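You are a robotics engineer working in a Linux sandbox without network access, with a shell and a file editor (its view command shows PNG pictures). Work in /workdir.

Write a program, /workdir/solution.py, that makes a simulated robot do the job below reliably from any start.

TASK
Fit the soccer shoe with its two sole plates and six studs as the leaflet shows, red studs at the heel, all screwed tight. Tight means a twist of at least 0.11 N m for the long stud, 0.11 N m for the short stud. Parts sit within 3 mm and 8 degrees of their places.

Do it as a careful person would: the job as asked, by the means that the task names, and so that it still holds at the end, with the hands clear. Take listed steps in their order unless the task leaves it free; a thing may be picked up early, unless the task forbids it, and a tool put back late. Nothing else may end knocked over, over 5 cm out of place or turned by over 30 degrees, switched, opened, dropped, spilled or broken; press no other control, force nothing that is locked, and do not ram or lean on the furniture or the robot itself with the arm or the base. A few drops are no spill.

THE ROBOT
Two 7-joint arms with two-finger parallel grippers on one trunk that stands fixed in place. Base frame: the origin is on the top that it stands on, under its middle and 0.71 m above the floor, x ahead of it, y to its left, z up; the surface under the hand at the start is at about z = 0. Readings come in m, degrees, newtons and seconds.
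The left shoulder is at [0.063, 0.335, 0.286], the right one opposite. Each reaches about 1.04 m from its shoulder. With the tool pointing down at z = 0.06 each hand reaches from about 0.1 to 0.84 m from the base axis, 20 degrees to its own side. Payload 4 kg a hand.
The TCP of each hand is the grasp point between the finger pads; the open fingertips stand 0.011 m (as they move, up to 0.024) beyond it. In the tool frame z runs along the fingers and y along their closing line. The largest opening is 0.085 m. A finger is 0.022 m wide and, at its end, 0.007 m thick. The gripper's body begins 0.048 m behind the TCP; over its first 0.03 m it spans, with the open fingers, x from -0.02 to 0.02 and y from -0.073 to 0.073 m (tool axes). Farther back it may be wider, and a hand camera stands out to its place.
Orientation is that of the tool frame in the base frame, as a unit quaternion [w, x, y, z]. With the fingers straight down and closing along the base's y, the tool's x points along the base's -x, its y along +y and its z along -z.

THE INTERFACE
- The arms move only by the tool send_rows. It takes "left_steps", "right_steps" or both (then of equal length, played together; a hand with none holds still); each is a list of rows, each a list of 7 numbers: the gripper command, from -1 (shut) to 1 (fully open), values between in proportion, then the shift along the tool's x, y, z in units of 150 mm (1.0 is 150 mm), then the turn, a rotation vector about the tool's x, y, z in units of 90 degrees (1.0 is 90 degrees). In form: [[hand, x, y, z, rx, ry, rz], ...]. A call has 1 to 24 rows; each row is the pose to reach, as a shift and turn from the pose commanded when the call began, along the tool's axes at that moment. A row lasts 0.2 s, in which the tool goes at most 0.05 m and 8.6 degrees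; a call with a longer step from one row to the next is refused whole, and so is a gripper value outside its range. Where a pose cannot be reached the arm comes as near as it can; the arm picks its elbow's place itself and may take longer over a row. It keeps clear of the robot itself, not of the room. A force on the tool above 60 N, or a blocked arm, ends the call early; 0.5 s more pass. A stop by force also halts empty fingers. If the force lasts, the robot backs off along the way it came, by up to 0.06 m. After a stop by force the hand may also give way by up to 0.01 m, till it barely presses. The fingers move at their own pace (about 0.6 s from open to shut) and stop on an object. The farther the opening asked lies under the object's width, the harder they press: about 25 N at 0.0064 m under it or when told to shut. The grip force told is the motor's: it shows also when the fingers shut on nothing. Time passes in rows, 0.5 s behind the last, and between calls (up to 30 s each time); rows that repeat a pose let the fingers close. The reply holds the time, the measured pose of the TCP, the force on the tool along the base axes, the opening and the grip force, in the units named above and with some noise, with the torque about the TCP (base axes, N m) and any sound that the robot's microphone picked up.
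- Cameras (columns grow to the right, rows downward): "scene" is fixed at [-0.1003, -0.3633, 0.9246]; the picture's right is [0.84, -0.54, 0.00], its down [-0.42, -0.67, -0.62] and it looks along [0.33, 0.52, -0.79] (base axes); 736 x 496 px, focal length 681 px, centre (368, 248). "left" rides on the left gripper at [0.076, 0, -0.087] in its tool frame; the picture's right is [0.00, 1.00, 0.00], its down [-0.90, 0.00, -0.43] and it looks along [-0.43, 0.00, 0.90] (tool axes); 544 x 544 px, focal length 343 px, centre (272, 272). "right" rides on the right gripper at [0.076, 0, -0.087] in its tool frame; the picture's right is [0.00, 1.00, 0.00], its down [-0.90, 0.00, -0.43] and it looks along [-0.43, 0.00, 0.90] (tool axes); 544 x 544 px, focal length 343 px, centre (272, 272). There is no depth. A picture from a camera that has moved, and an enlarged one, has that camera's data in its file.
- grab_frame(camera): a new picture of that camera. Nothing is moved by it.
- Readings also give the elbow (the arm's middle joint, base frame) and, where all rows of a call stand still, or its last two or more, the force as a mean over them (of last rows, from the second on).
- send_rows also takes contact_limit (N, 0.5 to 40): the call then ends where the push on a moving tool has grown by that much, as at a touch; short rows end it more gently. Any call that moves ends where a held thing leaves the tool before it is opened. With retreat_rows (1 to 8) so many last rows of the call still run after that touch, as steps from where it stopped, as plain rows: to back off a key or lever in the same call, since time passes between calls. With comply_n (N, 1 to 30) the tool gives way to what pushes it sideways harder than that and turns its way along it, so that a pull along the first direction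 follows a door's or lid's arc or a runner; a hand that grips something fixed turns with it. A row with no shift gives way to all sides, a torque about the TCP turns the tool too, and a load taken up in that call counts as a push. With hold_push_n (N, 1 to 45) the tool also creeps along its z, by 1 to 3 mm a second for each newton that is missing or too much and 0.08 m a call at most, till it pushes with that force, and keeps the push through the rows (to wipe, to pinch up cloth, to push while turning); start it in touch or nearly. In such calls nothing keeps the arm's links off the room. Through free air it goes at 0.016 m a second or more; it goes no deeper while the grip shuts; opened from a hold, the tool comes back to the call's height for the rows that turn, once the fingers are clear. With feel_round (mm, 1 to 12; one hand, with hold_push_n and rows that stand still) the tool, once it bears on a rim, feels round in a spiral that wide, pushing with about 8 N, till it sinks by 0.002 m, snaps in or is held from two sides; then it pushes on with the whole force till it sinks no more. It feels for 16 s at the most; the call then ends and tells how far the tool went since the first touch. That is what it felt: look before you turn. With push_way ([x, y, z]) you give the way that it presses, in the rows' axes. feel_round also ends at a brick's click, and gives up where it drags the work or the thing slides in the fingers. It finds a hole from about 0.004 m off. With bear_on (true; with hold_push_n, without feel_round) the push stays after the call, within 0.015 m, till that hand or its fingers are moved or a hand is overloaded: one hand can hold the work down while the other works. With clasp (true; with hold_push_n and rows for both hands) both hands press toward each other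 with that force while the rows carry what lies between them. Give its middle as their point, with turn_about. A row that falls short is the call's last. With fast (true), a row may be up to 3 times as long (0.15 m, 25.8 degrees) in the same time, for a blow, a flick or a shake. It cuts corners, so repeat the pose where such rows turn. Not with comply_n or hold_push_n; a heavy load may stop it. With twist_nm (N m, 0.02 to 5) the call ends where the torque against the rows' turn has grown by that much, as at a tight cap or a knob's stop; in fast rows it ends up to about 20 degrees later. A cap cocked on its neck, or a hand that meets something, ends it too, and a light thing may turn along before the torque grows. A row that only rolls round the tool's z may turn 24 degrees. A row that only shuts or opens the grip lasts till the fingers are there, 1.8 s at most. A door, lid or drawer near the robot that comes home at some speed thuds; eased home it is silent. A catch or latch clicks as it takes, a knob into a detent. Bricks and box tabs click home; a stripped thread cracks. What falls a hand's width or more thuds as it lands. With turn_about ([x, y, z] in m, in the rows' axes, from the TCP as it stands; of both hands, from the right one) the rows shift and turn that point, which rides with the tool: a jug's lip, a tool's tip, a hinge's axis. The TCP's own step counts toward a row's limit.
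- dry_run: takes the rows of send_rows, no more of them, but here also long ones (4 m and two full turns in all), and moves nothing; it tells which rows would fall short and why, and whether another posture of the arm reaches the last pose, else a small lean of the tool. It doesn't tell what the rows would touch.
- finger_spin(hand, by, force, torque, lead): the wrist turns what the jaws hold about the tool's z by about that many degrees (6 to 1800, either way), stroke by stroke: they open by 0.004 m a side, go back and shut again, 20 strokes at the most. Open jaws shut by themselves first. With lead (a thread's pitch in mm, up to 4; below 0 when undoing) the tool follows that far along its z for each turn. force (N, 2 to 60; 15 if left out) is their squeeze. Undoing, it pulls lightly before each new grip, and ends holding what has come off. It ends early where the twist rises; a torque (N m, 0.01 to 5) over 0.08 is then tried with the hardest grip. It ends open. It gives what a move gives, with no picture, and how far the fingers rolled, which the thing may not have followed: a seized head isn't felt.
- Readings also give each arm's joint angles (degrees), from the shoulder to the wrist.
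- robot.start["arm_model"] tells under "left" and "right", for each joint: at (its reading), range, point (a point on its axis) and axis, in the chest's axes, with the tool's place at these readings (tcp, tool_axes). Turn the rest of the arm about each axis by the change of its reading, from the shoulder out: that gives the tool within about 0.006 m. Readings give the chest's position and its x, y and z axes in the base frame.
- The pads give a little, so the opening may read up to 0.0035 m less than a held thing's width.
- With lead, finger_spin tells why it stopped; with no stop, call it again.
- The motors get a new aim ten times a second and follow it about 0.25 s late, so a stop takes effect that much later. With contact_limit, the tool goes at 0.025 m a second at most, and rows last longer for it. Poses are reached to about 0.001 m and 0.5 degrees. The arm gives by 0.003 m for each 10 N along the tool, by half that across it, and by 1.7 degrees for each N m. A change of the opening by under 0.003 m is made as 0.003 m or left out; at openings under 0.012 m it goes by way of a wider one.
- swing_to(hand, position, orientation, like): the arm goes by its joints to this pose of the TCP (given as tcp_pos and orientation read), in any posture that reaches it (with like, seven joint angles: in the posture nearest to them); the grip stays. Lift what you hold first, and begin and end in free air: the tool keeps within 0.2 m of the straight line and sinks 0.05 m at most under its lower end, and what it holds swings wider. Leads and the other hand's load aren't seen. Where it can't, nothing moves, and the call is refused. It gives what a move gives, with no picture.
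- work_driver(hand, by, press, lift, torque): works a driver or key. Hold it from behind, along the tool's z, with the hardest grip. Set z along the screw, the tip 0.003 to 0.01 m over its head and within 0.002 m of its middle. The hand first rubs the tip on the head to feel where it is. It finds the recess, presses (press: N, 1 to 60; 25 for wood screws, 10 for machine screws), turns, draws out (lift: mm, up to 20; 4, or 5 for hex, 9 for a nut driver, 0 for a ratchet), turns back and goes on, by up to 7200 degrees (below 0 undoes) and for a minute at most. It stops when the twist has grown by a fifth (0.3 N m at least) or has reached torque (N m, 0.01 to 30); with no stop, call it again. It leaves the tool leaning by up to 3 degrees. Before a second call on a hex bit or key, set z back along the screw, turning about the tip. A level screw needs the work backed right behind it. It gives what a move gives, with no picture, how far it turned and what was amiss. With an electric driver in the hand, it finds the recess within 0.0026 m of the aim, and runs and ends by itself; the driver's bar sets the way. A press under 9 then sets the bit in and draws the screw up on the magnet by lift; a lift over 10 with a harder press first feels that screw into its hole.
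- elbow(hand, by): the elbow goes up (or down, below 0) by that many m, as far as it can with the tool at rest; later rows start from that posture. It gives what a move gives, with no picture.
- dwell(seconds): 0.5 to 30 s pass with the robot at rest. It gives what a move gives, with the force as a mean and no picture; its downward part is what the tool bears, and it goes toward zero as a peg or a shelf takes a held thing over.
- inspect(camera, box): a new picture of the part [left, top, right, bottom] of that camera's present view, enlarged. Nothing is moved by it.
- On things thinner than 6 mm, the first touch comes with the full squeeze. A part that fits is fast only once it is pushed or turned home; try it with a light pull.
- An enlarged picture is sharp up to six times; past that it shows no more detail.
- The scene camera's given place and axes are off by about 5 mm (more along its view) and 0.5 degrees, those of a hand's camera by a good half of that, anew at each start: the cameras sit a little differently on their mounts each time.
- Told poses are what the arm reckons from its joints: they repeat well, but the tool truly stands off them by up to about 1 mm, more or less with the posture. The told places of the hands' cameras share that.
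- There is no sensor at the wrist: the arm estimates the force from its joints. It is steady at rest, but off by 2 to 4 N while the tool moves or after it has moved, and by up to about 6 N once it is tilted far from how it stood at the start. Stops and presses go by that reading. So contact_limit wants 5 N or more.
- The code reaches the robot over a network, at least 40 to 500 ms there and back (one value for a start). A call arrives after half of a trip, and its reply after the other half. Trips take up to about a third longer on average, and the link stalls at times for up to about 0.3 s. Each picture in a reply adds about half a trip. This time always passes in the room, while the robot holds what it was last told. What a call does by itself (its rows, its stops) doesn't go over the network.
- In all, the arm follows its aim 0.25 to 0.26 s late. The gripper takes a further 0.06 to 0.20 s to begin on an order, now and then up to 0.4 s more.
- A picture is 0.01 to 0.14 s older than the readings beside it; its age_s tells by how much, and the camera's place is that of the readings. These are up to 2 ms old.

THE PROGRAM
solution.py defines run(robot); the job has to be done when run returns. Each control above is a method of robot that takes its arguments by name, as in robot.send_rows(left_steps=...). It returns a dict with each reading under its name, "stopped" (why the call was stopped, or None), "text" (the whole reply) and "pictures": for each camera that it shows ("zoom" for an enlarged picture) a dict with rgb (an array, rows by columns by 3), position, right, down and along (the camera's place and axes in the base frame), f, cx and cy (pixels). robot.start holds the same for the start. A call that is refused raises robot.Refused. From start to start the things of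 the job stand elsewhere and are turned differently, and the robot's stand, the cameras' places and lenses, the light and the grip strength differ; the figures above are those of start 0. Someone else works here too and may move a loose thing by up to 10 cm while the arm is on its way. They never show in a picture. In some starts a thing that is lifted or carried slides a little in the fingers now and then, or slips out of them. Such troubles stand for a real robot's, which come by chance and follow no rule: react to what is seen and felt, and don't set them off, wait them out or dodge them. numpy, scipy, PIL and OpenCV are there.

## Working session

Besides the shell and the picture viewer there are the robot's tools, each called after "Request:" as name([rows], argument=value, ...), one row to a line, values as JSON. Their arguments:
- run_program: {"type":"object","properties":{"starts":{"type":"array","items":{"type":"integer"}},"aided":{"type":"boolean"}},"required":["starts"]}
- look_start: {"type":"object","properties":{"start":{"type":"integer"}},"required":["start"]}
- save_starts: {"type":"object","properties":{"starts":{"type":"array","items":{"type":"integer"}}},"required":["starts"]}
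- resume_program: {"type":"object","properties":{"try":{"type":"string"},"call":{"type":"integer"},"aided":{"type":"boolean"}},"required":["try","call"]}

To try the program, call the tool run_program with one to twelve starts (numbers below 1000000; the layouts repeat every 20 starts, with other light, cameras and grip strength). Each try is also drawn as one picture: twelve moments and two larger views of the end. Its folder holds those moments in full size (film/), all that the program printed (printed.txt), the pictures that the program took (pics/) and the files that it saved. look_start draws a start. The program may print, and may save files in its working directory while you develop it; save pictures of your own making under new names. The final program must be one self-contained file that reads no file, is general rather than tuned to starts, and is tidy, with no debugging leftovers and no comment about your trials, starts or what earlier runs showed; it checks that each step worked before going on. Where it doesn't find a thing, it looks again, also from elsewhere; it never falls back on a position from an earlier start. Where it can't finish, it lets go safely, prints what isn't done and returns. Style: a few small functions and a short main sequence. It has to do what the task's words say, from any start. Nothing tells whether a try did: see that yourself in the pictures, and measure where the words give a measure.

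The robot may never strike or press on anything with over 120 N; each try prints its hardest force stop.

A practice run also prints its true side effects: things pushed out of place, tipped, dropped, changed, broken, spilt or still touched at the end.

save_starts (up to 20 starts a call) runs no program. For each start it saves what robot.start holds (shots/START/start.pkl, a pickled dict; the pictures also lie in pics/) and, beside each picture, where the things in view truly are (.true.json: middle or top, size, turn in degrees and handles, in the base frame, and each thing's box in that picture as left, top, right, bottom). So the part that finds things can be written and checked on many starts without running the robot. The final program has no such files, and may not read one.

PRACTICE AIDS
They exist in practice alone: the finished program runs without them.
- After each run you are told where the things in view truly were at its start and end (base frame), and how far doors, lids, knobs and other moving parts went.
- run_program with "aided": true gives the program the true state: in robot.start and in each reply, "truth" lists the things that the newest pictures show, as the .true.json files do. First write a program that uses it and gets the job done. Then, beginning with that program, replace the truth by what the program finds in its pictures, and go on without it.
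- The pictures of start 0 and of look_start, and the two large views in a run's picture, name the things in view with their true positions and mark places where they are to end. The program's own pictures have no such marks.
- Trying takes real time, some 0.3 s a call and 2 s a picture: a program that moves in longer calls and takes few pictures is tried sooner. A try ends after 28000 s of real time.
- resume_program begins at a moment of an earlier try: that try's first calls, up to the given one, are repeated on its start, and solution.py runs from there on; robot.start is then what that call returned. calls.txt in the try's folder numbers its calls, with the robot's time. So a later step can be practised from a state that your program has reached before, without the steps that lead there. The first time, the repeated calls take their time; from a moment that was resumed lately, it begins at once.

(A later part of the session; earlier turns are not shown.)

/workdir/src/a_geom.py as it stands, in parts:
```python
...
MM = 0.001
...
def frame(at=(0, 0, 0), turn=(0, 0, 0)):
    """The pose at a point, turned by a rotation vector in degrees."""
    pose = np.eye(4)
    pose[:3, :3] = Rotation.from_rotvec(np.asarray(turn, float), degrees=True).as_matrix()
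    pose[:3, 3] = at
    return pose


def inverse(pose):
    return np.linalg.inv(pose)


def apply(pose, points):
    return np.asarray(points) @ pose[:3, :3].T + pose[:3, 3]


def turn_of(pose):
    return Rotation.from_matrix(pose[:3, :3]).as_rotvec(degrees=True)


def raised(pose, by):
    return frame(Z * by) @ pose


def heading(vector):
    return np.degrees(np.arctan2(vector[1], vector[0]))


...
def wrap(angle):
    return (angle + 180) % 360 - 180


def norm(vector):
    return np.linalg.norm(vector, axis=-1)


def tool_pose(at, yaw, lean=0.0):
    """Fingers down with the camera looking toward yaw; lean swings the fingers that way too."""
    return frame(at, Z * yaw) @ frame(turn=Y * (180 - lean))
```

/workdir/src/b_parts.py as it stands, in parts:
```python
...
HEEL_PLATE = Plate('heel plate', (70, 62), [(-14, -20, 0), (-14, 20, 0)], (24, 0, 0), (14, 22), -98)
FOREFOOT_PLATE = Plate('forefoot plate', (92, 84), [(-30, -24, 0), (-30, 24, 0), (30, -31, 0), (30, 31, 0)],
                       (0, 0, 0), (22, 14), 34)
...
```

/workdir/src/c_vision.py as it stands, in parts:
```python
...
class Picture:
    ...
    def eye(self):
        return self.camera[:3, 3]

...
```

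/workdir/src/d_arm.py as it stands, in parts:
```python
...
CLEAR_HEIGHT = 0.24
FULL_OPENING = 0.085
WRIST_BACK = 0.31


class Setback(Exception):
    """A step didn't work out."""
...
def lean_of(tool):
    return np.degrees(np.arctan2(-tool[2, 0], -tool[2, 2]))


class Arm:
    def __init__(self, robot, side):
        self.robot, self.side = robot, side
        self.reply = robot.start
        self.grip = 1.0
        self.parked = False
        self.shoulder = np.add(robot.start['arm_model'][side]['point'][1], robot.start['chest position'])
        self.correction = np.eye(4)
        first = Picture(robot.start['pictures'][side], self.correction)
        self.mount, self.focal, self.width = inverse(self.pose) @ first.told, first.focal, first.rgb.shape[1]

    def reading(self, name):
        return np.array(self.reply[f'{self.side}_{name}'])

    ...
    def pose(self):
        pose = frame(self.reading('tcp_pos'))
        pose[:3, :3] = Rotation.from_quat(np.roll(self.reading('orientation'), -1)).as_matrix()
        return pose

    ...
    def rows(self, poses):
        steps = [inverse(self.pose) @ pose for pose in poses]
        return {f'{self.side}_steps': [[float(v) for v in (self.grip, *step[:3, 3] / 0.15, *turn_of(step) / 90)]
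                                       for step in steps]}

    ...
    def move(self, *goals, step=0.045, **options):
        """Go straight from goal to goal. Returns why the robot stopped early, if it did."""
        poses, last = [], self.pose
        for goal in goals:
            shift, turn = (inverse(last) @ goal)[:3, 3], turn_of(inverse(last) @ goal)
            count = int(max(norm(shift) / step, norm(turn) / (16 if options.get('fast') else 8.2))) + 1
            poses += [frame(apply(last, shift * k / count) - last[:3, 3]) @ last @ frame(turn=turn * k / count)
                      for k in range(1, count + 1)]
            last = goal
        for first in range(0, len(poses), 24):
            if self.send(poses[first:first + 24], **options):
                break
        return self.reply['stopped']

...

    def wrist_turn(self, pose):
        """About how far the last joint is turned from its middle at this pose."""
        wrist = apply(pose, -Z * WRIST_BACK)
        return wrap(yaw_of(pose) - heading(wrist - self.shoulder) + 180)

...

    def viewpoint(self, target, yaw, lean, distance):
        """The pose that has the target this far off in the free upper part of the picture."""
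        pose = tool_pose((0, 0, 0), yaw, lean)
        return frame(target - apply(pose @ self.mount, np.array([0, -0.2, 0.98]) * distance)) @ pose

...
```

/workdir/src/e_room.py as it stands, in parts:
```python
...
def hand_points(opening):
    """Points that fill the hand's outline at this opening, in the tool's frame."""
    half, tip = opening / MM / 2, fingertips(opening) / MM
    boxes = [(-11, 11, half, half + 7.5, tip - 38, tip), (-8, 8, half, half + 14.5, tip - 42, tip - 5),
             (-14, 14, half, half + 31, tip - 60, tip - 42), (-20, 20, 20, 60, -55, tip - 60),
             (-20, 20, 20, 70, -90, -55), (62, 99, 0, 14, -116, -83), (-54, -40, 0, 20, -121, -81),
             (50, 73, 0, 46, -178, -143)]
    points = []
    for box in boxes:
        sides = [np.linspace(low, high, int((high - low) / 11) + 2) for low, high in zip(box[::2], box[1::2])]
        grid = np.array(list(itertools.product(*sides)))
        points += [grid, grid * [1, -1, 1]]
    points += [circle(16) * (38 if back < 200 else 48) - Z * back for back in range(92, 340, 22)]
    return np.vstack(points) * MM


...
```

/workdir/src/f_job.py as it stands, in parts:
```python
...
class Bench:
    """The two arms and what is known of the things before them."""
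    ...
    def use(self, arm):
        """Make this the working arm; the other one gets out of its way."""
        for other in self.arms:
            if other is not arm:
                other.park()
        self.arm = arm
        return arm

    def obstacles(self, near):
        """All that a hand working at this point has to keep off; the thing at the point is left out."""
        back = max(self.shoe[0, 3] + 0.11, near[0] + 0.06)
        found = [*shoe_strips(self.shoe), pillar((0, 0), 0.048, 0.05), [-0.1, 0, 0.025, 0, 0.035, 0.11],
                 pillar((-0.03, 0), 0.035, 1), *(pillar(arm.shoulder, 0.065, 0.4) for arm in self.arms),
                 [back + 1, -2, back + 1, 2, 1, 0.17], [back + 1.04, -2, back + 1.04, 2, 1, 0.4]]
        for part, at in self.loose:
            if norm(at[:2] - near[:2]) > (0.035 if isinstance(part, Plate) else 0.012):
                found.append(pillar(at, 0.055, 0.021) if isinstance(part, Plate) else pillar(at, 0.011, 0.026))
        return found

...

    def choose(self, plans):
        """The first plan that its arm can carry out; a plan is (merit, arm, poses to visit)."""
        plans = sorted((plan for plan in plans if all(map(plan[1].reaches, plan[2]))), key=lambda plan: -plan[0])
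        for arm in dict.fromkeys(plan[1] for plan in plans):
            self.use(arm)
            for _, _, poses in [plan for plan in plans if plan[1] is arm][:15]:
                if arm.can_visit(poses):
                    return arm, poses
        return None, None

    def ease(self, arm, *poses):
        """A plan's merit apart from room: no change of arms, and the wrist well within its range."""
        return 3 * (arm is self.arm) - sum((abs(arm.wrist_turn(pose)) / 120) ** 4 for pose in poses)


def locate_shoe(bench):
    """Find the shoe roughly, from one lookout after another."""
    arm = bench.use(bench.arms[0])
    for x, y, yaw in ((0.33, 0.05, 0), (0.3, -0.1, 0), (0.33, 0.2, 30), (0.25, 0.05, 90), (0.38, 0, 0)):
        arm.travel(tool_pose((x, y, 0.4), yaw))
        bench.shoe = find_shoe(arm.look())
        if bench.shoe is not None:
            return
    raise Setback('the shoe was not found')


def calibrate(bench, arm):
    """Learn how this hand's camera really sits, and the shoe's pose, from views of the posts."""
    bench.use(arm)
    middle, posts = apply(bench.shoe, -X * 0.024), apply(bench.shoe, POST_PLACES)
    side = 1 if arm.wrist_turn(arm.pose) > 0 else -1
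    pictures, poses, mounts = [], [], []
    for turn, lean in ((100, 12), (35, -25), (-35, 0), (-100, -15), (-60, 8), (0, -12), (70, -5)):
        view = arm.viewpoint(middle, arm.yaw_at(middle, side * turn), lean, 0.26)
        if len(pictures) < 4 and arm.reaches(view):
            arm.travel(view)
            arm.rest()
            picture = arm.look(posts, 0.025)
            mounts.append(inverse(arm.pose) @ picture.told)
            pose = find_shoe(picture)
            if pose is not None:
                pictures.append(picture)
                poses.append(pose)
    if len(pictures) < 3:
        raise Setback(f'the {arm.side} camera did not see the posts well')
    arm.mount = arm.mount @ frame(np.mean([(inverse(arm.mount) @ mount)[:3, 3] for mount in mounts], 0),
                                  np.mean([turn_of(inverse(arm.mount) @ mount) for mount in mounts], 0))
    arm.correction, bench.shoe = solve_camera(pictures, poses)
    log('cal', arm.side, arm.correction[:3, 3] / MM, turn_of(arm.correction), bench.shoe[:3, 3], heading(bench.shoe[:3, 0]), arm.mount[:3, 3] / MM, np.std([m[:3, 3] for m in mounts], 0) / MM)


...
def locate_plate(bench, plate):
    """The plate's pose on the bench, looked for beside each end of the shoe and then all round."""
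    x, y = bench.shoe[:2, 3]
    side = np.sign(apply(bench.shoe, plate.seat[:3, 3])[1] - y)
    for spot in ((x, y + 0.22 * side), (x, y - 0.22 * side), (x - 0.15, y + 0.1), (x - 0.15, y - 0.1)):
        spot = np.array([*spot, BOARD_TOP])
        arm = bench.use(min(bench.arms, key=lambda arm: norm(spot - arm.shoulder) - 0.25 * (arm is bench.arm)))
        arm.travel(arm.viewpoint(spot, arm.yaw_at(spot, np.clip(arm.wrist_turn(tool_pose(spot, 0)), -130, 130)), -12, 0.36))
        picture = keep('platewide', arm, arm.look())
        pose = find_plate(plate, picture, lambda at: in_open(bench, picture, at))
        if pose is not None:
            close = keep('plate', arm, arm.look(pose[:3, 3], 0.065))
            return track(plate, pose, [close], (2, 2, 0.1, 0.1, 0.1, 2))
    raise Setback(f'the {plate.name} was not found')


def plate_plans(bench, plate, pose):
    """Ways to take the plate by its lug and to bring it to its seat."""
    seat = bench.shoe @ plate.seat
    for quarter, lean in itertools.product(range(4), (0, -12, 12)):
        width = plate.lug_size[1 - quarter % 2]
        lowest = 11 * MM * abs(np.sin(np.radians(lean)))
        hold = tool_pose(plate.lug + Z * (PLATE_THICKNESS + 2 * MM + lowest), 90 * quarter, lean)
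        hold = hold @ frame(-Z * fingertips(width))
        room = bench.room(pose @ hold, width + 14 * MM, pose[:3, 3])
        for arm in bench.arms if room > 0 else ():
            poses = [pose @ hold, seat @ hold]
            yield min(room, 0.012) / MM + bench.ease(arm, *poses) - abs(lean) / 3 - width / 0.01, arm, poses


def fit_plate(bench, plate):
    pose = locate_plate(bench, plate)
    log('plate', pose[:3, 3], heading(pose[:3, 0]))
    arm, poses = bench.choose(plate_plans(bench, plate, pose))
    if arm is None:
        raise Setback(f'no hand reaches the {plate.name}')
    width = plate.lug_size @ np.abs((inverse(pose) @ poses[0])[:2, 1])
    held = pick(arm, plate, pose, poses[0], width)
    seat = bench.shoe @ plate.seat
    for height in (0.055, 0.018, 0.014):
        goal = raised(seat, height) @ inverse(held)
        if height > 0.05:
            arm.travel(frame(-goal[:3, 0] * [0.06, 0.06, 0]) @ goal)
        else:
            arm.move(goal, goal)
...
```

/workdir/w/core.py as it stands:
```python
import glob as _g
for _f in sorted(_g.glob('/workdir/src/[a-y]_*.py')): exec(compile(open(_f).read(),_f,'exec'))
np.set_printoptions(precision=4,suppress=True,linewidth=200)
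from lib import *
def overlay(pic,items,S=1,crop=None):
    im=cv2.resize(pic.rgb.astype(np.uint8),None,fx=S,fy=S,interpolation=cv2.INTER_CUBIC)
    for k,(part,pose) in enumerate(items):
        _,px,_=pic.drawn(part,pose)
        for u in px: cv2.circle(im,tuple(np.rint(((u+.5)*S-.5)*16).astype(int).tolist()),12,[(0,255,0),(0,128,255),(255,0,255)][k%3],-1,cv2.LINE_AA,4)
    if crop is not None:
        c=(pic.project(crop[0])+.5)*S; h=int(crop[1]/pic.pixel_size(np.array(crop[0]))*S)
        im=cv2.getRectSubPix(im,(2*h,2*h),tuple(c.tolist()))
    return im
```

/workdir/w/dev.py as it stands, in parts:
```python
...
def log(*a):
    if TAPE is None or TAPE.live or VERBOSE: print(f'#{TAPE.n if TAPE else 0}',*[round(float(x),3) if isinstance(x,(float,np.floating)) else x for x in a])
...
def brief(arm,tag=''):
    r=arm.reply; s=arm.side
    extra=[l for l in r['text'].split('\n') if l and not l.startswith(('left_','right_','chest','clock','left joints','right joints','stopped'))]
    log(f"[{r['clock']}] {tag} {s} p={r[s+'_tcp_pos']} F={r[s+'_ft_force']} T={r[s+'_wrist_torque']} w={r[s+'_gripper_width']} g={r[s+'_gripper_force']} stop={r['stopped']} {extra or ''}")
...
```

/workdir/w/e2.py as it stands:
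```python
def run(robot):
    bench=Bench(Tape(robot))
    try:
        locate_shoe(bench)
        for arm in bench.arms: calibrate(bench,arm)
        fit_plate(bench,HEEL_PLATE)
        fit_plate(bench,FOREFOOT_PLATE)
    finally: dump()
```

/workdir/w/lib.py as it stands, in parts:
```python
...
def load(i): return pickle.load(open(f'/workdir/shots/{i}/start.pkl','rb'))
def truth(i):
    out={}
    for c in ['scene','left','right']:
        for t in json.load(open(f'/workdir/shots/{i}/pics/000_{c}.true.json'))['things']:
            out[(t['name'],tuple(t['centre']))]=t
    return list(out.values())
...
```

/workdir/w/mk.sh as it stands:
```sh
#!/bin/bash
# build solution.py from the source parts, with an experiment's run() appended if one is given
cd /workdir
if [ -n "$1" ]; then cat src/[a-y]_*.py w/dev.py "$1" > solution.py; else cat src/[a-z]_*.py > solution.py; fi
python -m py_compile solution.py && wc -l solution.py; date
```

```bash
cd /workdir && python - <<'E'
s=open('src/d_arm.py').read()
a=s.index("    def wrist_turn(self, pose):"); b=s.index("    def viewpoint(")
s=s[:a]+'''    def posture(self, pose):
        """The joint angles for this pose with the elbow on top, near enough to plan with."""
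        upper, lower, hand = self.links
        wrist = apply(pose, -Z * hand) - self.shoulder
        bend = np.degrees(np.arccos(np.clip((wrist @ wrist - upper ** 2 - lower ** 2) / (2 * upper * lower), -1, 1)))
        lift = 90 - np.degrees(np.arcsin(wrist[2] / norm(wrist))) - heading(X * upper + frame(turn=Z * bend)[:3, 0] * lower)
        forearm = frame(turn=Z * heading(wrist)) @ frame(turn=Y * (lift + bend))
        roll, pitch, spin = Rotation.from_matrix((inverse(forearm) @ pose)[:3, :3]).as_euler('ZYZ', degrees=True)
        if abs(roll) > 110:
            roll, pitch, spin = roll + 180, -pitch, spin + 180
        return wrap(np.array([-heading(wrist), lift, 0, bend, roll, pitch, spin + 180]))

    def strain(self, pose):
        """How far out in its range the worst joint stands at this pose: 1 is at its end."""
        return np.abs((self.posture(pose) - self.ranges.mean(1)) / np.ptp(self.ranges, axis=1) * 2).max()

    def reaches(self, pose):
        return self.strain(pose) < 0.95 and self.posture(pose)[3] > 20

    def yaw_at(self, point, wrist_turn=0.0):
        """The hand's yaw over this point that has the last joint turned so far from its middle."""
        return heading(point - self.shoulder) + 180 - wrist_turn

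    @property
    def wrist_turn(self):
        return self.reading('joint angles')[6]

    def can_go(self, goal):
        """Whether the robot itself finds the straight way to the goal within reach."""
        return 'fall short' not in self.robot.dry_run(**self.rows([goal]))['text']

    def swing(self, goal):
        """To a pose in free air, by the joints, which also brings the elbow back on top."""
        self.reply = self.robot.swing_to(
            hand=self.side, position=goal[:3, 3].tolist(), like=self.posture(goal).tolist(),
            orientation=np.roll(Rotation.from_matrix(goal[:3, :3]).as_quat(), 1).tolist())

    def travel(self, goal):
        """Up, across and down to the goal."""
        self.parked = False
        try:
            if self.pose[2, 3] < CLEAR_HEIGHT - 0.01:
                self.move(aloft(self.pose))
            self.swing(aloft(goal))
            brief(self, 'swung'); log(self.posture(aloft(goal)).round(), self.reading('joint angles'), (self.pose - aloft(goal))[:3, 3] / MM)
        except self.robot.Refused as refusal:
            raise Setback(f'the {self.side} hand found no way to {goal[:3, 3].round(2)}') from refusal
        if goal[2, 3] < CLEAR_HEIGHT and self.can_go(goal):
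            self.move(goal)
        if norm((self.pose - goal)[:3, 3]) > 8 * MM or norm(turn_of(inverse(goal) @ self.pose)) > 4:
            raise Setback(f'the {self.side} hand did not get to {goal[:3, 3].round(2)}')

    def park(self):
        """Out to the arm's own side, where it leaves the bench and the view free."""
        if not self.parked:
            at = np.array([*self.shoulder[:2] + [0.26, 0.2 * np.sign(self.shoulder[1])], 0.33])
            self.travel(tool_pose(at, self.yaw_at(at, np.clip(self.wrist_turn, -100, 100))))
            self.parked = True

'''+s[b:]
s=s.replace("WRIST_BACK = 0.31\n","")
s=s.replace('''class Arm:
''','''def aloft(tool):
    return raised(tool, max(CLEAR_HEIGHT - tool[2, 3], 0))


class Arm:
''')
s=s.replace("""        self.shoulder = np.add(robot.start['arm_model'][side]['point'][1], robot.start['chest position'])
""","""        model = robot.start['arm_model'][side]
        joints = np.array([*model['point'][1::2], model['tcp']]) + robot.start['chest position']
        self.shoulder, self.links, self.ranges = joints[0], norm(np.diff(joints, axis=0)), np.array(model['range'])
""")
s=s.replace("(16 if options.get('fast') else 8.2)","8.2")
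open('src/d_arm.py','w').write(s)
s=open('src/f_job.py').read()
a=s.index("    def choose(self, plans):"); b=s.index("def locate_shoe")
s=s[:a]+'''    def ease(self, arm, *poses):
        """A plan's merit apart from room: no change of arms, and all joints well within their range."""
        if not all(arm.reaches(pose) and arm.reaches(aloft(pose)) for pose in poses):
            return -np.inf
        return 3 * (arm is self.arm) - 8 * sum(arm.strain(pose) ** 6 for pose in poses)


def best_of(plans):
    """Plans, each a tuple that starts with its merit, from the best to the least that is feasible."""
    return sorted((plan for plan in plans if plan[0] > -np.inf), key=lambda plan: -plan[0])


'''+s[b:]
s=s.replace("side = 1 if arm.wrist_turn(arm.pose) > 0 else -1","side = 1 if arm.wrist_turn > 0 else -1")
s=s.replace("arm.yaw_at(spot, np.clip(arm.wrist_turn(tool_pose(spot, 0)), -130, 130))","arm.yaw_at(spot, np.clip(arm.posture(tool_pose(spot, 0))[6], -130, 130))")
s=s.replace("""    arm, poses = bench.choose(plate_plans(bench, plate, pose))
    if arm is None:
        raise Setback(f'no hand reaches the {plate.name}')
""","""    plans = best_of(plate_plans(bench, plate, pose))
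    if not plans:
        raise Setback(f'no hand reaches the {plate.name}')
    _, arm, poses = plans[0]
    bench.use(arm)
""")
s=s.replace("for quarter, lean in itertools.product(range(4), (0, -12, 12)):","for quarter, lean in itertools.product(range(4), (0, -8, 8, -16, 16)):")
s=s.replace("""[back + 1, -2, back + 1, 2, 1, 0.17], [back + 1.04, -2, back + 1.04, 2, 1, 0.4]]""","""[back + 1, -2, back + 1, 2, 1, 0.17], [back + 1.04, -2, back + 1.04, 2, 1, 0.25],
                 [back + 1.08, -2, back + 1.08, 2, 1, 0.4]]""")
open('src/f_job.py','w').write(s)
E
cat > w/t5.py <<'E'
from core import *
class R: pass
r=R(); r.start=load(0)
b=Bench(r); b.shoe=frame((0.342,0.1,0.156),Z*-90)
for a in b.arms: print(a.links,a.posture(a.pose),a.reading('joint angles'),a.posture(tool_pose((0.3,0.1,0.3),a.yaw_at(np.array((0.3,0.1,0.3)),50))))
import time
for i in range(20):
  T=truth(i); s=[t for t in T if 'soccer' in t['name']][0]; b.shoe=frame((*s['centre'][:2],0.156),Z*s['yaw'])
  for plate in (HEEL_PLATE,FOREFOOT_PLATE):
    t=[t for t in T if t['name']==plate.name]
    if not t: continue
    t=t[0];pose=frame((*t['centre'][:2],0.006),Z*t['yaw']); t0=time.time()
    P=best_of(plate_plans(b,plate,pose))
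    print(i,plate.name,t['centre'],t['yaw'],len(P),[(round(p[0]),p[1].side,round(lean_of(p[2][0])),[round(p[1].strain(q),2) for q in p[2]]) for p in P[:2]],round(time.time()-t0,2))
E
cd w; python t5.py | sed 's/np.float64//g'
```

```text
[0.4208 0.3144 0.3095] [ 28.3619  -2.6765   0.      89.9389  -0.1474  92.5278 151.6313] [ 29.2  -2.7   1.9  89.9   0.   92.6 152.7] [ 44.6723   4.683    0.     103.0621   0.      72.2549  50.    ]
[0.4208 0.3145 0.3095] [ -43.0053   16.0878    0.       85.6217    0.       78.2905 -136.9947] [ 35.8  16.4  -8.5  85.4   2.4  78.3 135.5] [-61.3942  26.0808   0.      73.8723   0.      80.0469  50.    ]
0 heel plate [0.353, 0.33, 0.013] -14.0 3 [(4, 'left', 8, [(0.92), (0.69)]), (2, 'left', 0, [(0.81), (0.64)])] 0.02
0 forefoot plate [0.305, -0.126, 0.013] -81.0 34 [(13, 'left', 0, [(0.37), (0.48)]), (13, 'left', 0, [(0.41), (0.49)])] 0.05
1 heel plate [0.382, 0.327, 0.013] -170.0 7 [(7, 'left', 0, [(0.85), (0.86)]), (5, 'left', 8, [(0.87), (0.8)])] 0.03
1 forefoot plate [0.337, -0.112, 0.013] -90.0 8 [(13, 'left', 0, [(0.37), (0.48)]), (11, 'left', 8, [(0.48), (0.52)])] 0.02
2 heel plate [0.337, 0.215, 0.013] -90.0 3 [(3, 'left', 16, [(0.9), (0.64)]), (0, 'right', 8, [(0.57), (0.61)])] 0.02
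2 forefoot plate [0.311, -0.222, 0.013] 176.0 20 [(13, 'left', 0, [(0.48), (0.5)]), (10, 'left', 8, [(0.6), (0.56)])] 0.04
3 heel plate [0.355, 0.159, 0.013] -7.0 2 [(2, 'left', 0, [(0.68), (0.47)]), (0, 'right', 0, [(0.44), (0.49)])] 0.02
3 forefoot plate [0.337, -0.262, 0.013] -90.0 5 [(13, 'left', 0, [(0.55), (0.53)]), (5, 'right', 0, [(0.88), (0.75)])] 0.02
4 heel plate [0.384, 0.328, 0.013] -9.0 0 [] 0.01
4 forefoot plate [0.336, -0.138, 0.013] 40.0 28 [(13, 'left', 0, [(0.57), (0.48)]), (12, 'left', 0, [(0.46), (0.77)])] 0.04
5 heel plate [0.356, 0.236, 0.013] -4.0 9 [(9, 'right', 0, [(0.66), (0.52)]), (6, 'right', 8, [(0.61), (0.61)])] 0.02
5 forefoot plate [0.337, -0.212, 0.013] -90.0 6 [(13, 'left', 0, [(0.48), (0.5)]), (10, 'left', 8, [(0.61), (0.58)])] 0.02
6 heel plate [0.32, 0.189, 0.013] -77.0 14 [(5, 'left', 0, [(0.81), (0.72)]), (3, 'right', 0, [(0.75), (0.7)])] 0.03
6 forefoot plate [0.259, -0.292, 0.013] -91.0 11 [(13, 'left', 0, [(0.55), (0.51)]), (12, 'left', 0, [(0.55), (0.51)])] 0.03
7 heel plate [0.337, 0.315, 0.013] -90.0 2 [(2, 'left', 16, [(0.9), (0.74)]), (-2, 'left', 8, [(0.91), (0.71)])] 0.02
7 forefoot plate [0.337, -0.112, 0.013] -90.0 10 [(13, 'left', 0, [(0.37), (0.52)]), (11, 'left', 8, [(0.48), (0.51)])] 0.03
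8 heel plate [0.382, 0.232, 0.013] 110.0 19 [(11, 'left', 0, [(0.83), (0.5)]), (9, 'right', 0, [(0.79), (0.52)])] 0.04
8 forefoot plate [0.337, -0.212, 0.013] -90.0 6 [(13, 'left', 0, [(0.48), (0.5)]), (10, 'left', 8, [(0.61), (0.58)])] 0.02
9 heel plate [0.393, 0.255, 0.013] 90.0 2 [(7, 'right', 8, [(0.64), (0.62)]), (4, 'right', 16, [(0.59), (0.69)])] 0.02
9 forefoot plate [0.337, -0.162, 0.013] -90.0 8 [(13, 'left', 0, [(0.42), (0.47)]), (11, 'left', 8, [(0.54), (0.55)])] 0.02
10 heel plate [0.341, 0.315, 0.013] -90.0 2 [(2, 'left', 16, [(0.89), (0.72)]), (-1, 'left', 8, [(0.9), (0.68)])] 0.02
10 forefoot plate [0.338, -0.112, 0.013] -90.0 8 [(13, 'left', 0, [(0.37), (0.48)]), (11, 'left', 8, [(0.48), (0.52)])] 0.02
11 heel plate [0.343, 0.237, 0.013] -93.0 3 [(3, 'left', 16, [(0.88), (0.69)]), (-1, 'left', 8, [(0.86), (0.6)])] 0.02
11 forefoot plate [0.319, -0.189, 0.013] -93.0 10 [(12, 'left', 0, [(0.44), (0.76)]), (10, 'left', 8, [(0.56), (0.7)])] 0.03
12 heel plate [0.272, 0.315, 0.013] 150.0 5 [(7, 'right', -8, [(0.48), (0.69)]), (-1, 'right', 8, [(0.93), (0.63)])] 0.03
12 forefoot plate [0.287, -0.112, 0.013] -90.0 8 [(13, 'left', 0, [(0.36), (0.57)]), (11, 'left', 8, [(0.45), (0.51)])] 0.02
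13 heel plate [0.388, 0.377, 0.013] 111.0 6 [(1, 'left', 16, [(0.79), (0.6)]), (0, 'left', -16, [(0.79), (0.77)])] 0.02
13 forefoot plate [0.337, -0.062, 0.013] -90.0 8 [(13, 'left', 0, [(0.35), (0.56)]), (11, 'left', 8, [(0.42), (0.5)])] 0.02
14 heel plate [0.405, 0.161, 0.013] 175.0 12 [(11, 'left', 0, [(0.68), (0.75)]), (9, 'right', 0, [(0.45), (0.73)])] 0.03
14 forefoot plate [0.337, -0.262, 0.013] -90.0 5 [(13, 'left', 0, [(0.55), (0.53)]), (5, 'right', 0, [(0.88), (0.75)])] 0.02
15 heel plate [0.296, 0.237, 0.013] -45.0 16 [(9, 'right', 0, [(0.47), (0.5)]), (7, 'right', 8, [(0.53), (0.59)])] 0.03
15 forefoot plate [0.263, -0.237, 0.013] -179.0 18 [(13, 'left', 0, [(0.62), (0.48)]), (13, 'left', 0, [(0.47), (0.48)])] 0.03
16 heel plate [0.256, 0.221, 0.013] -154.0 17 [(10, 'right', 0, [(0.43), (0.68)]), (7, 'right', 8, [(0.52), (0.62)])] 0.03
16 forefoot plate [0.27, -0.234, 0.013] -37.0 18 [(13, 'left', 0, [(0.47), (0.48)]), (12, 'left', 0, [(0.47), (0.7)])] 0.04
17 heel plate [0.361, 0.243, 0.013] -90.0 16 [(10, 'right', 0, [(0.5), (0.52)]), (9, 'left', 0, [(0.79), (0.76)])] 0.03
17 forefoot plate [0.337, -0.212, 0.013] -90.0 6 [(13, 'left', 0, [(0.48), (0.5)]), (10, 'left', 8, [(0.61), (0.58)])] 0.02
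18 heel plate [0.304, 0.279, 0.013] 57.0 8 [(8, 'right', -8, [(0.58), (0.5)]), (7, 'left', 0, [(0.95), (0.66)])] 0.03
18 forefoot plate [0.269, -0.187, 0.013] -17.0 23 [(13, 'left', 0, [(0.41), (0.47)]), (12, 'left', 0, [(0.41), (0.72)])] 0.04
19 heel plate [0.337, 0.265, 0.013] -90.0 2 [(2, 'left', 16, [(0.91), (0.69)]), (-1, 'left', 8, [(0.9), (0.65)])] 0.02
19 forefoot plate [0.336, -0.187, 0.013] 124.0 24 [(13, 'left', 0, [(0.48), (0.47)]), (12, 'left', 0, [(0.45), (0.79)])] 0.04
```

```bash
cd /workdir && python - <<'E'
import sys; sys.path.insert(0,'w')
from lib import *
for i in (0,7):
  s=load(i); print(s['arm_model']['right']['axis'],s['arm_model']['right']['at'],s['arm_model']['right']['range'],s['arm_model']['right']['point'][:2],s['chest position'])
print([t for t in truth(0) if 'soccer' in t['name']])
s=open('src/d_arm.py').read()
a=s.index("    def posture(self, pose):"); b=s.index("    def yaw_at(")
s=s[:a]+'''    def postures(self, pose):
        """Joint angles for this pose, near enough to plan with; one row for each of SWIVELS."""
        upper, lower, hand = self.links
        wrist = apply(pose, -Z * hand) - self.shoulder
        bend = np.arccos(np.clip((wrist @ wrist - upper ** 2 - lower ** 2) / (2 * upper * lower), -1, 1))
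        lift = np.arccos(wrist[2] / norm(wrist)) - np.arctan2(lower * np.sin(bend), upper + lower * np.cos(bend))
        arm = (Rotation.from_rotvec(np.outer(SWIVELS, wrist / norm(wrist)), degrees=True)
               * Rotation.from_euler('ZY', [np.radians(heading(wrist)), lift]))
        hand = (arm * Rotation.from_euler('Y', bend)).inv() * Rotation.from_matrix(pose[:3, :3])
        angles = np.column_stack([ball_joint(arm, 2), np.full(len(SWIVELS), np.degrees(bend)), ball_joint(hand, 0)])
        return wrap((angles + [0, 0, 0, 0, 0, 0, 180]) * self.senses)

    def posture(self, pose):
        """The easiest posture for this pose, and its strain: 1 where a joint is at its end."""
        postures = self.postures(pose)
        strains = np.abs((postures - self.ranges.mean(1)) / np.ptp(self.ranges, axis=1) * 2).max(1)
        best = (np.maximum(strains, 0.8) + np.abs(SWIVELS) / 1000).argmin()
        return postures[best], strains[best]

    def reaches(self, pose):
        angles, strain = self.posture(pose)
        return strain < 0.95 and angles[3] > 20

'''+s[b:]
s=s.replace('''def aloft(tool):''','''def ball_joint(turns, small):
    """The roll, pitch and roll angles that give these turns, one of the rolls being kept small."""
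    matrix = turns.as_matrix()
    first = np.arctan2(matrix[:, 1, 2], matrix[:, 0, 2] + 1e-9)
    rest = (Rotation.from_rotvec(np.outer(-first, Z)) * turns).as_matrix()
    angles = np.degrees([first, np.arctan2(rest[:, 0, 2], rest[:, 2, 2]), np.arctan2(rest[:, 1, 0], rest[:, 1, 1])]).T
    return np.where(np.abs(angles[:, [small]]) > 100, angles * [1, -1, 1] + [180, 0, 180], angles)


def aloft(tool):''')
s=s.replace("FULL_OPENING = 0.085\n","FULL_OPENING = 0.085\nSWIVELS = np.array([0, -12, 12, -24, 24, -36, 36])\n")
s=s.replace("""        self.correction = np.eye(4)
        first""","""        mirror = -np.sign(model['axis'][0][2])
        self.senses = np.array([-mirror, 1, mirror, 1, mirror, 1, mirror])
        self.correction = np.eye(4)
        first""")
s=s.replace("like=self.posture(goal).tolist()","like=self.posture(goal)[0].tolist()").replace("self.posture(aloft(goal)).round()","self.posture(aloft(goal))[0].round()")
s=s.replace("+ 180 - wrist_turn","+ 180 - wrist_turn * self.senses[6]")
open('src/d_arm.py','w').write(s)
s=open('src/f_job.py').read()
s=s.replace("arm.strain(pose) ** 6","arm.posture(pose)[1] ** 6").replace("arm.posture(tool_pose(spot, 0))[6]","arm.postures(tool_pose(spot, 0))[0, 6]")
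open('src/f_job.py','w').write(s)
s=open('src/e_room.py').read()
s=s.replace("(-20, 20, 20, 70, -90, -55)","(-20, 20, 20, 64 + half / 4, -90, -55)")
open('src/e_room.py','w').write(s)
E
cd w; sed -i 's/p\[1\].strain(q)/p[1].posture(q)[1]/; s/a.posture(a.pose)/a.postures(a.pose).round()/' t5.py; python t5.py | sed 's/np.float64//g' | grep -v forefoot
```

```text
[[0.0, 0.0, 1.0], [-0.5857, 0.8106, 0.0], [-0.2285, -0.1651, -0.9594], [-0.6941, 0.7186, 0.0417], [-0.6986, -0.6865, 0.2017], [-0.7009, 0.7133, 0.0001], [-0.0002, -0.0003, 1.0]] [35.85, 16.38, -8.5, 85.44, 2.43, 78.34, 135.49] [[-175.0, 175.0], [-126.0, 126.0], [-175.0, 175.0], [2.0, 145.0], [-175.0, 175.0], [-117.0, 117.0], [-175.0, 175.0]] [[0.06, -0.33, -0.1283], [0.0631, -0.3344, 0.0]] [-0.0, -0.0, 0.2859]
[[0.0, 0.0, 1.0], [-0.4405, 0.8978, 0.0], [-0.3607, -0.177, -0.9157], [-0.6179, 0.7808, 0.0925], [-0.783, -0.6003, -0.1628], [-0.6085, 0.7936, 0.0], [-0.0006, -0.0005, 1.0]] [26.13, 23.69, -13.31, 57.47, 5.38, 99.33, 142.52] [[-175.0, 175.0], [-126.0, 126.0], [-175.0, 175.0], [2.0, 145.0], [-175.0, 175.0], [-117.0, 117.0], [-175.0, 175.0]] [[0.06, -0.33, -0.1283], [0.0624, -0.3348, 0.0]] [0.0, 0.0001, 0.2859]
[{'name': 'clamped soccer shoe', 'centre': [0.342, 0.1, 0.086], 'size': [0.295, 0.11, 0.16], 'yaw': -90.0, 'tilt': 0, 'foot_top_z': [0.006, 0.166], 'box': [272, 86, 544, 240]}]
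[0.4208 0.3144 0.3095] [[ 28.  -3.   0.  90.  -0.  93. 152.]
 [102.  -7.  64.  90.   7.  93. 142.]
 [-46.  -7. -64.  90.  -7.  93. 161.]
 [117. -14.  69.  90.  13.  95. 133.]
 [-61. -14. -69.  90. -13.  95. 171.]
 [126. -21.  68.  90.  19.  97. 123.]
 [-69. -21. -68.  90. -20.  98. 180.]] [ 29.2  -2.7   1.9  89.9   0.   92.6 152.7] (array([ 44.6723,   4.683 ,  -0.    , 103.0621,   0.    ,  72.2549,  50.    ]), (0.6175631922276663))
[0.4208 0.3145 0.3095] [[ 43.  16.  -0.  86.   0.  78. 137.]
 [ 66.  18.  32.  86. -10.  79. 146.]
 [ 20.  18. -32.  86.  10.  79. 128.]
 [ 80.  23.  55.  86. -19.  81. 155.]
 [  6.  23. -55.  86.  19.  81. 119.]
 [ 87.  29.  71.  86. -27.  85. 164.]
 [ -1.  29. -71.  86.  27.  85. 110.]] [ 35.8  16.4  -8.5  85.4   2.4  78.3 135.5] (array([61.3942, 26.0808, -0.    , 73.8723,  0.    , 80.0469, 50.    ]), (0.6841614445766712))
0 heel plate [0.353, 0.33, 0.013] -14.0 5 [(10, 'left', 0, [(0.81), (0.69)]), (4, 'left', 8, [(0.92), (0.69)])] 0.02
1 heel plate [0.382, 0.327, 0.013] -170.0 9 [(9, 'left', 0, [(0.85), (0.77)]), (7, 'left', -8, [(0.74), (0.69)])] 0.03
2 heel plate [0.337, 0.215, 0.013] -90.0 3 [(3, 'left', 16, [(0.9), (0.64)]), (0, 'right', 8, [(0.57), (0.61)])] 0.02
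3 heel plate [0.355, 0.159, 0.013] -7.0 6 [(4, 'left', 0, [(0.68), (0.47)]), (2, 'right', 0, [(0.44), (0.49)])] 0.02
4 heel plate [0.384, 0.328, 0.013] -9.0 1 [(-3, 'left', 8, [(0.84), (0.69)])] 0.02
5 heel plate [0.356, 0.236, 0.013] -4.0 14 [(10, 'left', 0, [(0.77), (0.76)]), (9, 'right', 0, [(0.66), (0.52)])] 0.03
6 heel plate [0.32, 0.189, 0.013] -77.0 14 [(6, 'left', 0, [(0.81), (0.72)]), (4, 'right', 0, [(0.75), (0.7)])] 0.03
7 heel plate [0.337, 0.315, 0.013] -90.0 2 [(2, 'left', 16, [(0.9), (0.74)]), (-2, 'left', 8, [(0.91), (0.71)])] 0.02
8 heel plate [0.382, 0.232, 0.013] 110.0 19 [(12, 'left', 0, [(0.79), (0.5)]), (9, 'right', 0, [(0.79), (0.52)])] 0.04
9 heel plate [0.393, 0.255, 0.013] 90.0 4 [(7, 'left', 8, [(0.87), (0.51)]), (7, 'right', 8, [(0.64), (0.62)])] 0.02
10 heel plate [0.341, 0.315, 0.013] -90.0 2 [(2, 'left', 16, [(0.89), (0.72)]), (-1, 'left', 8, [(0.9), (0.68)])] 0.02
11 heel plate [0.343, 0.237, 0.013] -93.0 3 [(3, 'left', 16, [(0.88), (0.69)]), (-1, 'left', 8, [(0.86), (0.6)])] 0.02
12 heel plate [0.272, 0.315, 0.013] 150.0 6 [(7, 'right', -8, [(0.48), (0.69)]), (2, 'right', 8, [(0.81), (0.63)])] 0.03
13 heel plate [0.388, 0.377, 0.013] 111.0 8 [(11, 'left', 0, [(0.78), (0.69)]), (6, 'left', 8, [(0.9), (0.59)])] 0.03
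14 heel plate [0.405, 0.161, 0.013] 175.0 18 [(11, 'left', 0, [(0.68), (0.75)]), (9, 'right', 0, [(0.45), (0.73)])] 0.04
15 heel plate [0.296, 0.237, 0.013] -45.0 16 [(10, 'right', 0, [(0.47), (0.5)]), (7, 'right', 8, [(0.53), (0.59)])] 0.03
16 heel plate [0.256, 0.221, 0.013] -154.0 17 [(10, 'right', 0, [(0.43), (0.68)]), (7, 'right', 0, [(0.43), (0.5)])] 0.04
17 heel plate [0.361, 0.243, 0.013] -90.0 16 [(10, 'right', 0, [(0.5), (0.52)]), (9, 'left', 0, [(0.79), (0.76)])] 0.03
18 heel plate [0.304, 0.279, 0.013] 57.0 8 [(8, 'right', -8, [(0.58), (0.5)]), (7, 'left', 0, [(0.95), (0.66)])] 0.03
19 heel plate [0.337, 0.265, 0.013] -90.0 2 [(2, 'left', 16, [(0.91), (0.69)]), (-1, 'left', 8, [(0.9), (0.65)])] 0.02
```

```bash
cd /workdir && sed -i 's/(0, -8, 8, -16, 16)):/range(-24, 25, 6)):/; s|- abs(lean) / 3 -|- abs(lean) / 4 -|' src/f_job.py && w/mk.sh w/e2.py
```

```text
853 solution.py
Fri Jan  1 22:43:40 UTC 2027
```

Request:
run_program(starts=[0,19], aided=true)

```text
start 0: the program ran to its end; ended at 177 s after 77 calls; force stops 0; side effects: none; picture: runs/010_start0/film.png
truly, at the start (base frame, m): heel plate middle [0.353, 0.33, 0.013], turned -14.0 degrees; clamped soccer shoe middle [0.342, 0.1, 0.086], turned -90.0 degrees; forefoot plate middle [0.305, -0.126, 0.013], turned -81.0 degrees; long stud middle [0.194, 0.204, 0.016], turned -115.0 degrees; long stud middle [0.125, -0.017, 0.01], turned 16.0 degrees; short stud middle [0.241, 0.239, 0.013], turned 10.0 degrees; short stud middle [0.179, 0.133, 0.013], turned -53.0 degrees; short stud middle [0.161, 0.063, 0.007], turned 4.0 degrees; short stud middle [0.221, -0.083, 0.013], turned -177.0 degrees; front short carton flap middle [0.525, -0.171, 0.145], turned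 to -0.0 degrees (shut 0.0, open 160.0); stud leaflet middle [0.561, 0.347, 0.264], turned -89.0 degrees; left long carton flap middle [0.678, -0.097, 0.15], turned to 0.0 degrees (shut 0.0, open 160.0); cream work board middle [0.302, 0.1, 0.003], turned -90.0 degrees; packing tape middle [0.681, -0.163, 0.147], its own corners [[0.457, -0.138, 0.106], [0.461, -0.21, 0.106], [0.905, -0.189, 0.106], [0.901, -0.117, 0.106]], 90% lying open; Tempo Run packing slip middle [0.693, -0.163, 0.126], its own corners [[0.556, -0.274, 0.126], [0.835, -0.267, 0.127], [0.83, -0.051, 0.127], [0.551, -0.059, 0.126]], 100% lying open; right long carton flap middle [0.684, -0.23, 0.15], turned to 0.0 degrees (shut 0.0, open 160.0)
truly, at the end (base frame, m): heel plate middle [0.341, 0.198, 0.163], turned -90.0 degrees; clamped soccer shoe middle [0.342, 0.1, 0.086], turned -90.0 degrees; forefoot plate middle [0.342, 0.066, 0.163], turned -90.0 degrees; long stud middle [0.194, 0.204, 0.016], turned -115.0 degrees; long stud middle [0.125, -0.017, 0.01], turned 16.0 degrees; short stud middle [0.241, 0.239, 0.013], turned 10.0 degrees; short stud middle [0.179, 0.133, 0.013], turned -53.0 degrees; short stud middle [0.161, 0.063, 0.007], turned 4.0 degrees; short stud middle [0.221, -0.083, 0.013], turned -177.0 degrees; cream work board middle [0.302, 0.1, 0.003], turned -90.0 degrees; stud leaflet middle [0.561, 0.347, 0.264], turned -89.0 degrees; left long carton flap middle [0.678, -0.097, 0.15], turned to 0.0 degrees (shut 0.0, open 160.0); shoe box lid middle [0.627, 0.337, 0.125], turned to -0.0 degrees (shut 0.0, open 165.0); packing tape middle [0.681, -0.163, 0.147], its own corners [[0.457, -0.138, 0.106], [0.461, -0.21, 0.106], [0.905, -0.189, 0.106], [0.901, -0.117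, 0.106]], 90% lying open
truly, parts that move: front short carton flap turns from 0 (shut) to 160 (open) degrees: -0 at the start, -0 to -0 on the way, -0 at the end; left long carton flap turns from 0 (shut) to 160 (open) degrees: 0 at the start, 0 to 0 on the way, 0 at the end; right long carton flap turns from 0 (shut) to 160 (open) degrees: 0 at the start, 0 to 0 on the way, 0 at the end; shoe box lid turns from 0 (shut) to 165 (open) degrees: -0 at the start, -0 to -0 on the way, -0 at the end
 -0.0752 -0.2   ]
#45 held [-0.6206  0.9645 -0.0045] [-0.8196 -2.1969  0.104 ] 0.821
#45 shoe [ 0.4648 -0.1046  0.3575] 0.391
#47 held [ 0.0532 -0.2734 -0.5267] [ 0.4385 -0.2315 -0.0491] 0.821
#49 held [ 0.0497 -0.2425  0.6695] [ 0.7022 -3.4228 -0.264 ] 0.815
#50 [125.1] over left p=[0.3415, 0.1702, 0.1931] F=[1.3, 2.1, -0.3] T=[-0.21, 0.18, 0.04] w=0.022 g=24.8 stop=None 
#51 [127.3] in left p=[0.3414, 0.1705, 0.1863] F=[-0.2, 2.2, 1.2] T=[-0.19, -0.11, 0.03] w=0.022 g=24.7 stop=stopped in row 6 (left hand): the force on the tool changed by as much as was asked; the commanded pose now lies on the row's line, as far along as the tool got 
#51 rest [-0.1552 -0.0414  5.3738]
#54 seated [ 0.1362 -0.1229  3.8709] [-0.5337  0.3909  0.0639] 0.952
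#55 [144.4] swung left p=[0.3864, -0.119, 0.2648] F=[-0.7, 0.5, 1.0] T=[0.01, -0.19, -0.03] w=0.036 g=0.0 stop=None 
#55 [ 49.  42.  -0.  53.  -9.  93. 131.] [ 48.4  42.3  -0.9  53.1  -8.5  92.6 131.1] [-0.0006  0.2607  0.0641]
#57 plate [ 0.3054 -0.1263  0.0084] -80.331
#58 [152.6] swung left p=[0.3057, -0.1261, 0.2405] F=[-1.1, 1.0, 0.3] T=[-0.07, -0.21, -0.07] w=0.036 g=0.0 stop=None 
#58 [62. 32. -0. 76.  0. 73. 18.] [61.3 31.5 -0.6 76.1  0.5 72.7 18.5] [0.3457 0.1913 0.5   ]
#61 pick [-0.5352  0.0198 -0.4334] [ 0.395  -0.1549 -0.0571] 0.697
#63 [158.1] down left p=[0.3043, -0.1257, 0.0357] F=[-0.5, 0.6, -0.3] T=[-0.08, -0.14, -0.01] w=0.0281 g=0.0 stop=None 
#65 [160.5] shut left p=[0.3049, -0.1263, 0.0374] F=[0.3, 0.5, -0.5] T=[-0.04, -0.08, -0.07] w=0.014 g=24.9 stop=None 
#67 [165.4] swung left p=[0.3415, 0.1263, 0.2403] F=[1.0, -0.6, -0.3] T=[0.23, -0.02, -0.03] w=0.014 g=24.9 stop=None 
#67 [ 37.  10.  -0. 109.   0.  61.  53.] [ 34.5   9.8  -1.2 108.8   0.1  61.3  54.1] [-0.409   0.3371  0.0701]
#68 held [ 0.4734 -0.0426 -0.0016] [-1.1579  0.2218  0.0822] 0.649
#68 shoe [ 0.3906 -0.5224  0.1931] 0.341
#70 held [ 0.1236 -0.4345 -0.0062] [ 1.6423  0.6185 -0.2353] 0.659
#72 held [-0.054   0.0008 -0.0588] [-0.1007 -0.0063  0.0173] 0.688
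#73 [171.4] over left p=[0.3424, 0.0674, 0.1973] F=[-1.0, 0.9, -0.9] T=[-0.02, -0.29, 0.06] w=0.014 g=24.6 stop=None 
#74 [173.8] in left p=[0.3426, 0.0664, 0.1873] F=[0.4, 1.0, 1.0] T=[-0.03, 0.04, -0.02] w=0.014 g=24.6 stop=stopped in row 8 (left hand): the force on the tool changed by as much as was asked; the commanded pose now lies on the row's line, as far along as the tool got 
#74 rest [-0.0489 -0.5361  2.0258]
#77 seated [0.0102 0.1944 1.9097] [1.2277 1.3191 0.2465] 0.745

start 19: the program ran to its end; ended at 157 s after 77 calls; force stops 0; side effects: none; picture: runs/010_start19/film.png
truly, at the start (base frame, m): heel plate middle [0.337, 0.265, 0.013], turned -90.0 degrees; clamped soccer shoe middle [0.342, 0.05, 0.086], turned -90.0 degrees; forefoot plate middle [0.336, -0.187, 0.013], turned 124.0 degrees; long stud middle [0.232, 0.14, 0.016], turned -90.0 degrees; long stud middle [0.181, -0.047, 0.016], turned -69.0 degrees; short stud middle [0.195, 0.157, 0.013], turned 147.0 degrees; short stud middle [0.167, 0.12, 0.007], turned -177.0 degrees; short stud middle [0.165, 0.015, 0.008], turned -85.0 degrees; short stud middle [0.2, -0.104, 0.013], turned 79.0 degrees; stud leaflet middle [0.564, 0.302, 0.264], turned -93.0 degrees; shoe box lid middle [0.63, 0.287, 0.125], turned to -0.0 degrees (shut 0.0, open 165.0); front short carton flap middle [0.525, -0.221, 0.145], turned to -0.0 degrees (shut 0.0, open 160.0); shoe box middle [0.63, 0.302, 0.064], turned -91.0 degrees; cream work board middle [0.302, 0.05, 0.003], turned -90.0 degrees; left long carton flap middle [0.678, -0.147, 0.15], turned to 0.0 degrees (shut 0.0, open 160.0); packing tape middle [0.681, -0.213, 0.147], its own corners [[0.457, -0.188, 0.106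], [0.461, -0.26, 0.106], [0.905, -0.239, 0.106], [0.901, -0.167, 0.106]], 90% lying open
truly, at the end (base frame, m): heel plate middle [0.342, 0.147, 0.163], turned -90.0 degrees; clamped soccer shoe middle [0.342, 0.05, 0.086], turned -90.0 degrees; forefoot plate middle [0.342, 0.016, 0.163], turned -90.0 degrees; long stud middle [0.232, 0.14, 0.016], turned -90.0 degrees; long stud middle [0.181, -0.047, 0.016], turned -69.0 degrees; short stud middle [0.195, 0.157, 0.013], turned 147.0 degrees; short stud middle [0.167, 0.12, 0.007], turned -177.0 degrees; short stud middle [0.165, 0.015, 0.008], turned -85.0 degrees; short stud middle [0.2, -0.104, 0.013], turned 79.0 degrees; cream work board middle [0.302, 0.05, 0.003], turned -90.0 degrees; front short carton flap middle [0.525, -0.221, 0.145], turned to -0.0 degrees (shut 0.0, open 160.0); stud leaflet middle [0.564, 0.302, 0.264], turned -93.0 degrees; left long carton flap middle [0.678, -0.147, 0.15], turned to 0.0 degrees (shut 0.0, open 160.0); shoe box lid middle [0.63, 0.287, 0.125], turned to -0.0 degrees (shut 0.0, open 165.0); packing tape middle [0.681, -0.213, 0.147], its own corners [[0.457, -0.188, 0.106], [0.461, -0.26, 0.106], [0.905, -0.239, 0.106], [0.901, -0.167, 0.106]], 90% lying open
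truly, parts that move: shoe box lid turns from 0 (shut) to 165 (open) degrees: -0 at the start, -0 to -0 on the way, -0 at the end; front short carton flap turns from 0 (shut) to 160 (open) degrees: -0 at the start, -0 to -0 on the way, -0 at the end; left long carton flap turns from 0 (shut) to 160 (open) degrees: 0 at the start, 0 to 0 on the way, 0 at the end; right long carton flap turns from 0 (shut) to 160 (open) degrees: 0 at the start, 0 to 0 on the way, 0 at the end
0.1875  0.1173 -0.2336]
#43 held [-1.8875  0.3622  0.7016] [-1.0111 -1.5932  0.8267] 0.69
#43 shoe [-1.7022 -1.5387 -0.0198] 0.094
#45 held [ 0.5569 -0.4265 -0.5618] [ 0.9739 -0.2199 -0.1634] 0.726
#47 held [ 0.2323 -0.118  -0.2263] [ 0.4186 -0.8758  0.221 ] 0.714
#48 [109.0] over left p=[0.3429, 0.128, 0.1967] F=[1.2, 0.7, -0.3] T=[0.0, 0.22, -0.16] w=0.022 g=40.7 stop=None 
#49 [111.2] in left p=[0.3422, 0.1275, 0.188] F=[1.2, 0.9, 1.5] T=[-0.15, 0.25, -0.18] w=0.022 g=40.7 stop=stopped in row 8 (left hand): the force on the tool changed by as much as was asked; the commanded pose now lies on the row's line, as far along as the tool got 
#49 rest [-0.1561 -0.0383  2.8302]
#52 seated [-0.6655 -0.0008  4.088 ] [-0.0829  0.098  -0.3731] 0.982
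#53 [126.8] swung left p=[0.3862, -0.1695, 0.2644] F=[1.8, 1.3, 0.8] T=[-0.12, 0.15, -0.27] w=0.036 g=0.2 stop=None 
#53 [ 52.  51.  -0.  37. -10. 100. 127.] [ 50.4  49.4  -4.3  39.5  -6.6  98.2 126. ] [-0.0107  0.0866 -0.3967]
#55 plate [ 0.3359 -0.1872  0.008 ] 123.224
#56 [130.5] swung left p=[0.3358, -0.1867, 0.24] F=[1.1, 0.1, -0.2] T=[0.0, 0.13, -0.09] w=0.036 g=0.0 stop=None 
#56 [62. 42. -0. 57. -0. 81. 85.] [61.7 41.  -0.5 59.   0.6 80.  84.7] [-0.0889  0.4865  0.    ]
#59 pick [ 0.1545 -0.0217 -0.077 ] [-0.1166 -0.1939 -0.0078] 0.649
#61 [134.9] down left p=[0.3359, -0.1867, 0.0358] F=[1.1, -0.7, -1.6] T=[0.12, -0.08, -0.22] w=0.036 g=0.0 stop=None 
#63 [137.0] shut left p=[0.3368, -0.1873, 0.0354] F=[0.5, 0.2, -2.4] T=[-0.06, -0.15, -0.2] w=0.022 g=40.9 stop=None 
#65 [146.4] swung left p=[0.281, 0.0161, 0.2398] F=[-0.8, 0.9, -1.1] T=[-0.24, 0.04, -0.07] w=0.022 g=41.1 stop=None 
#65 [ 55.  15.  -0. 102.  -0.  63. -55.] [ 55.6  14.6   1.4 102.6  -0.6  63.2 -53.7] [-0.2014  0.0508 -0.2   ]
#68 held [-0.1291  0.9003  1.5853] [-1.2966 -0.347   0.0748] 0.692
#68 shoe [ 0.5781 -0.1314 -0.0782] 0.518
#70 held [ 0.2802 -0.3748 -0.9739] [-0.1103  0.7435 -0.1699] 0.707
#72 held [-0.0678  0.0259  0.0097] [ 0.0545 -0.1409 -0.0551] 0.697
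#73 [151.8] over left p=[0.3399, 0.0152, 0.1945] F=[0.2, 0.5, -0.9] T=[-0.23, -0.09, -0.28] w=0.022 g=41.0 stop=None 
#74 [154.2] in left p=[0.3408, 0.0164, 0.1852] F=[1.6, -0.9, -0.3] T=[-0.01, 0.13, -0.17] w=0.022 g=40.6 stop=stopped in row 8 (left hand): the force on the tool changed by as much as was asked; the commanded pose now lies on the row's line, as far along as the tool got 
#74 rest [0.7624 0.4792 1.8592]
#77 seated [-1.0833  0.665   2.9219] [-0.295  -0.2801  0.0355] 0.774
```

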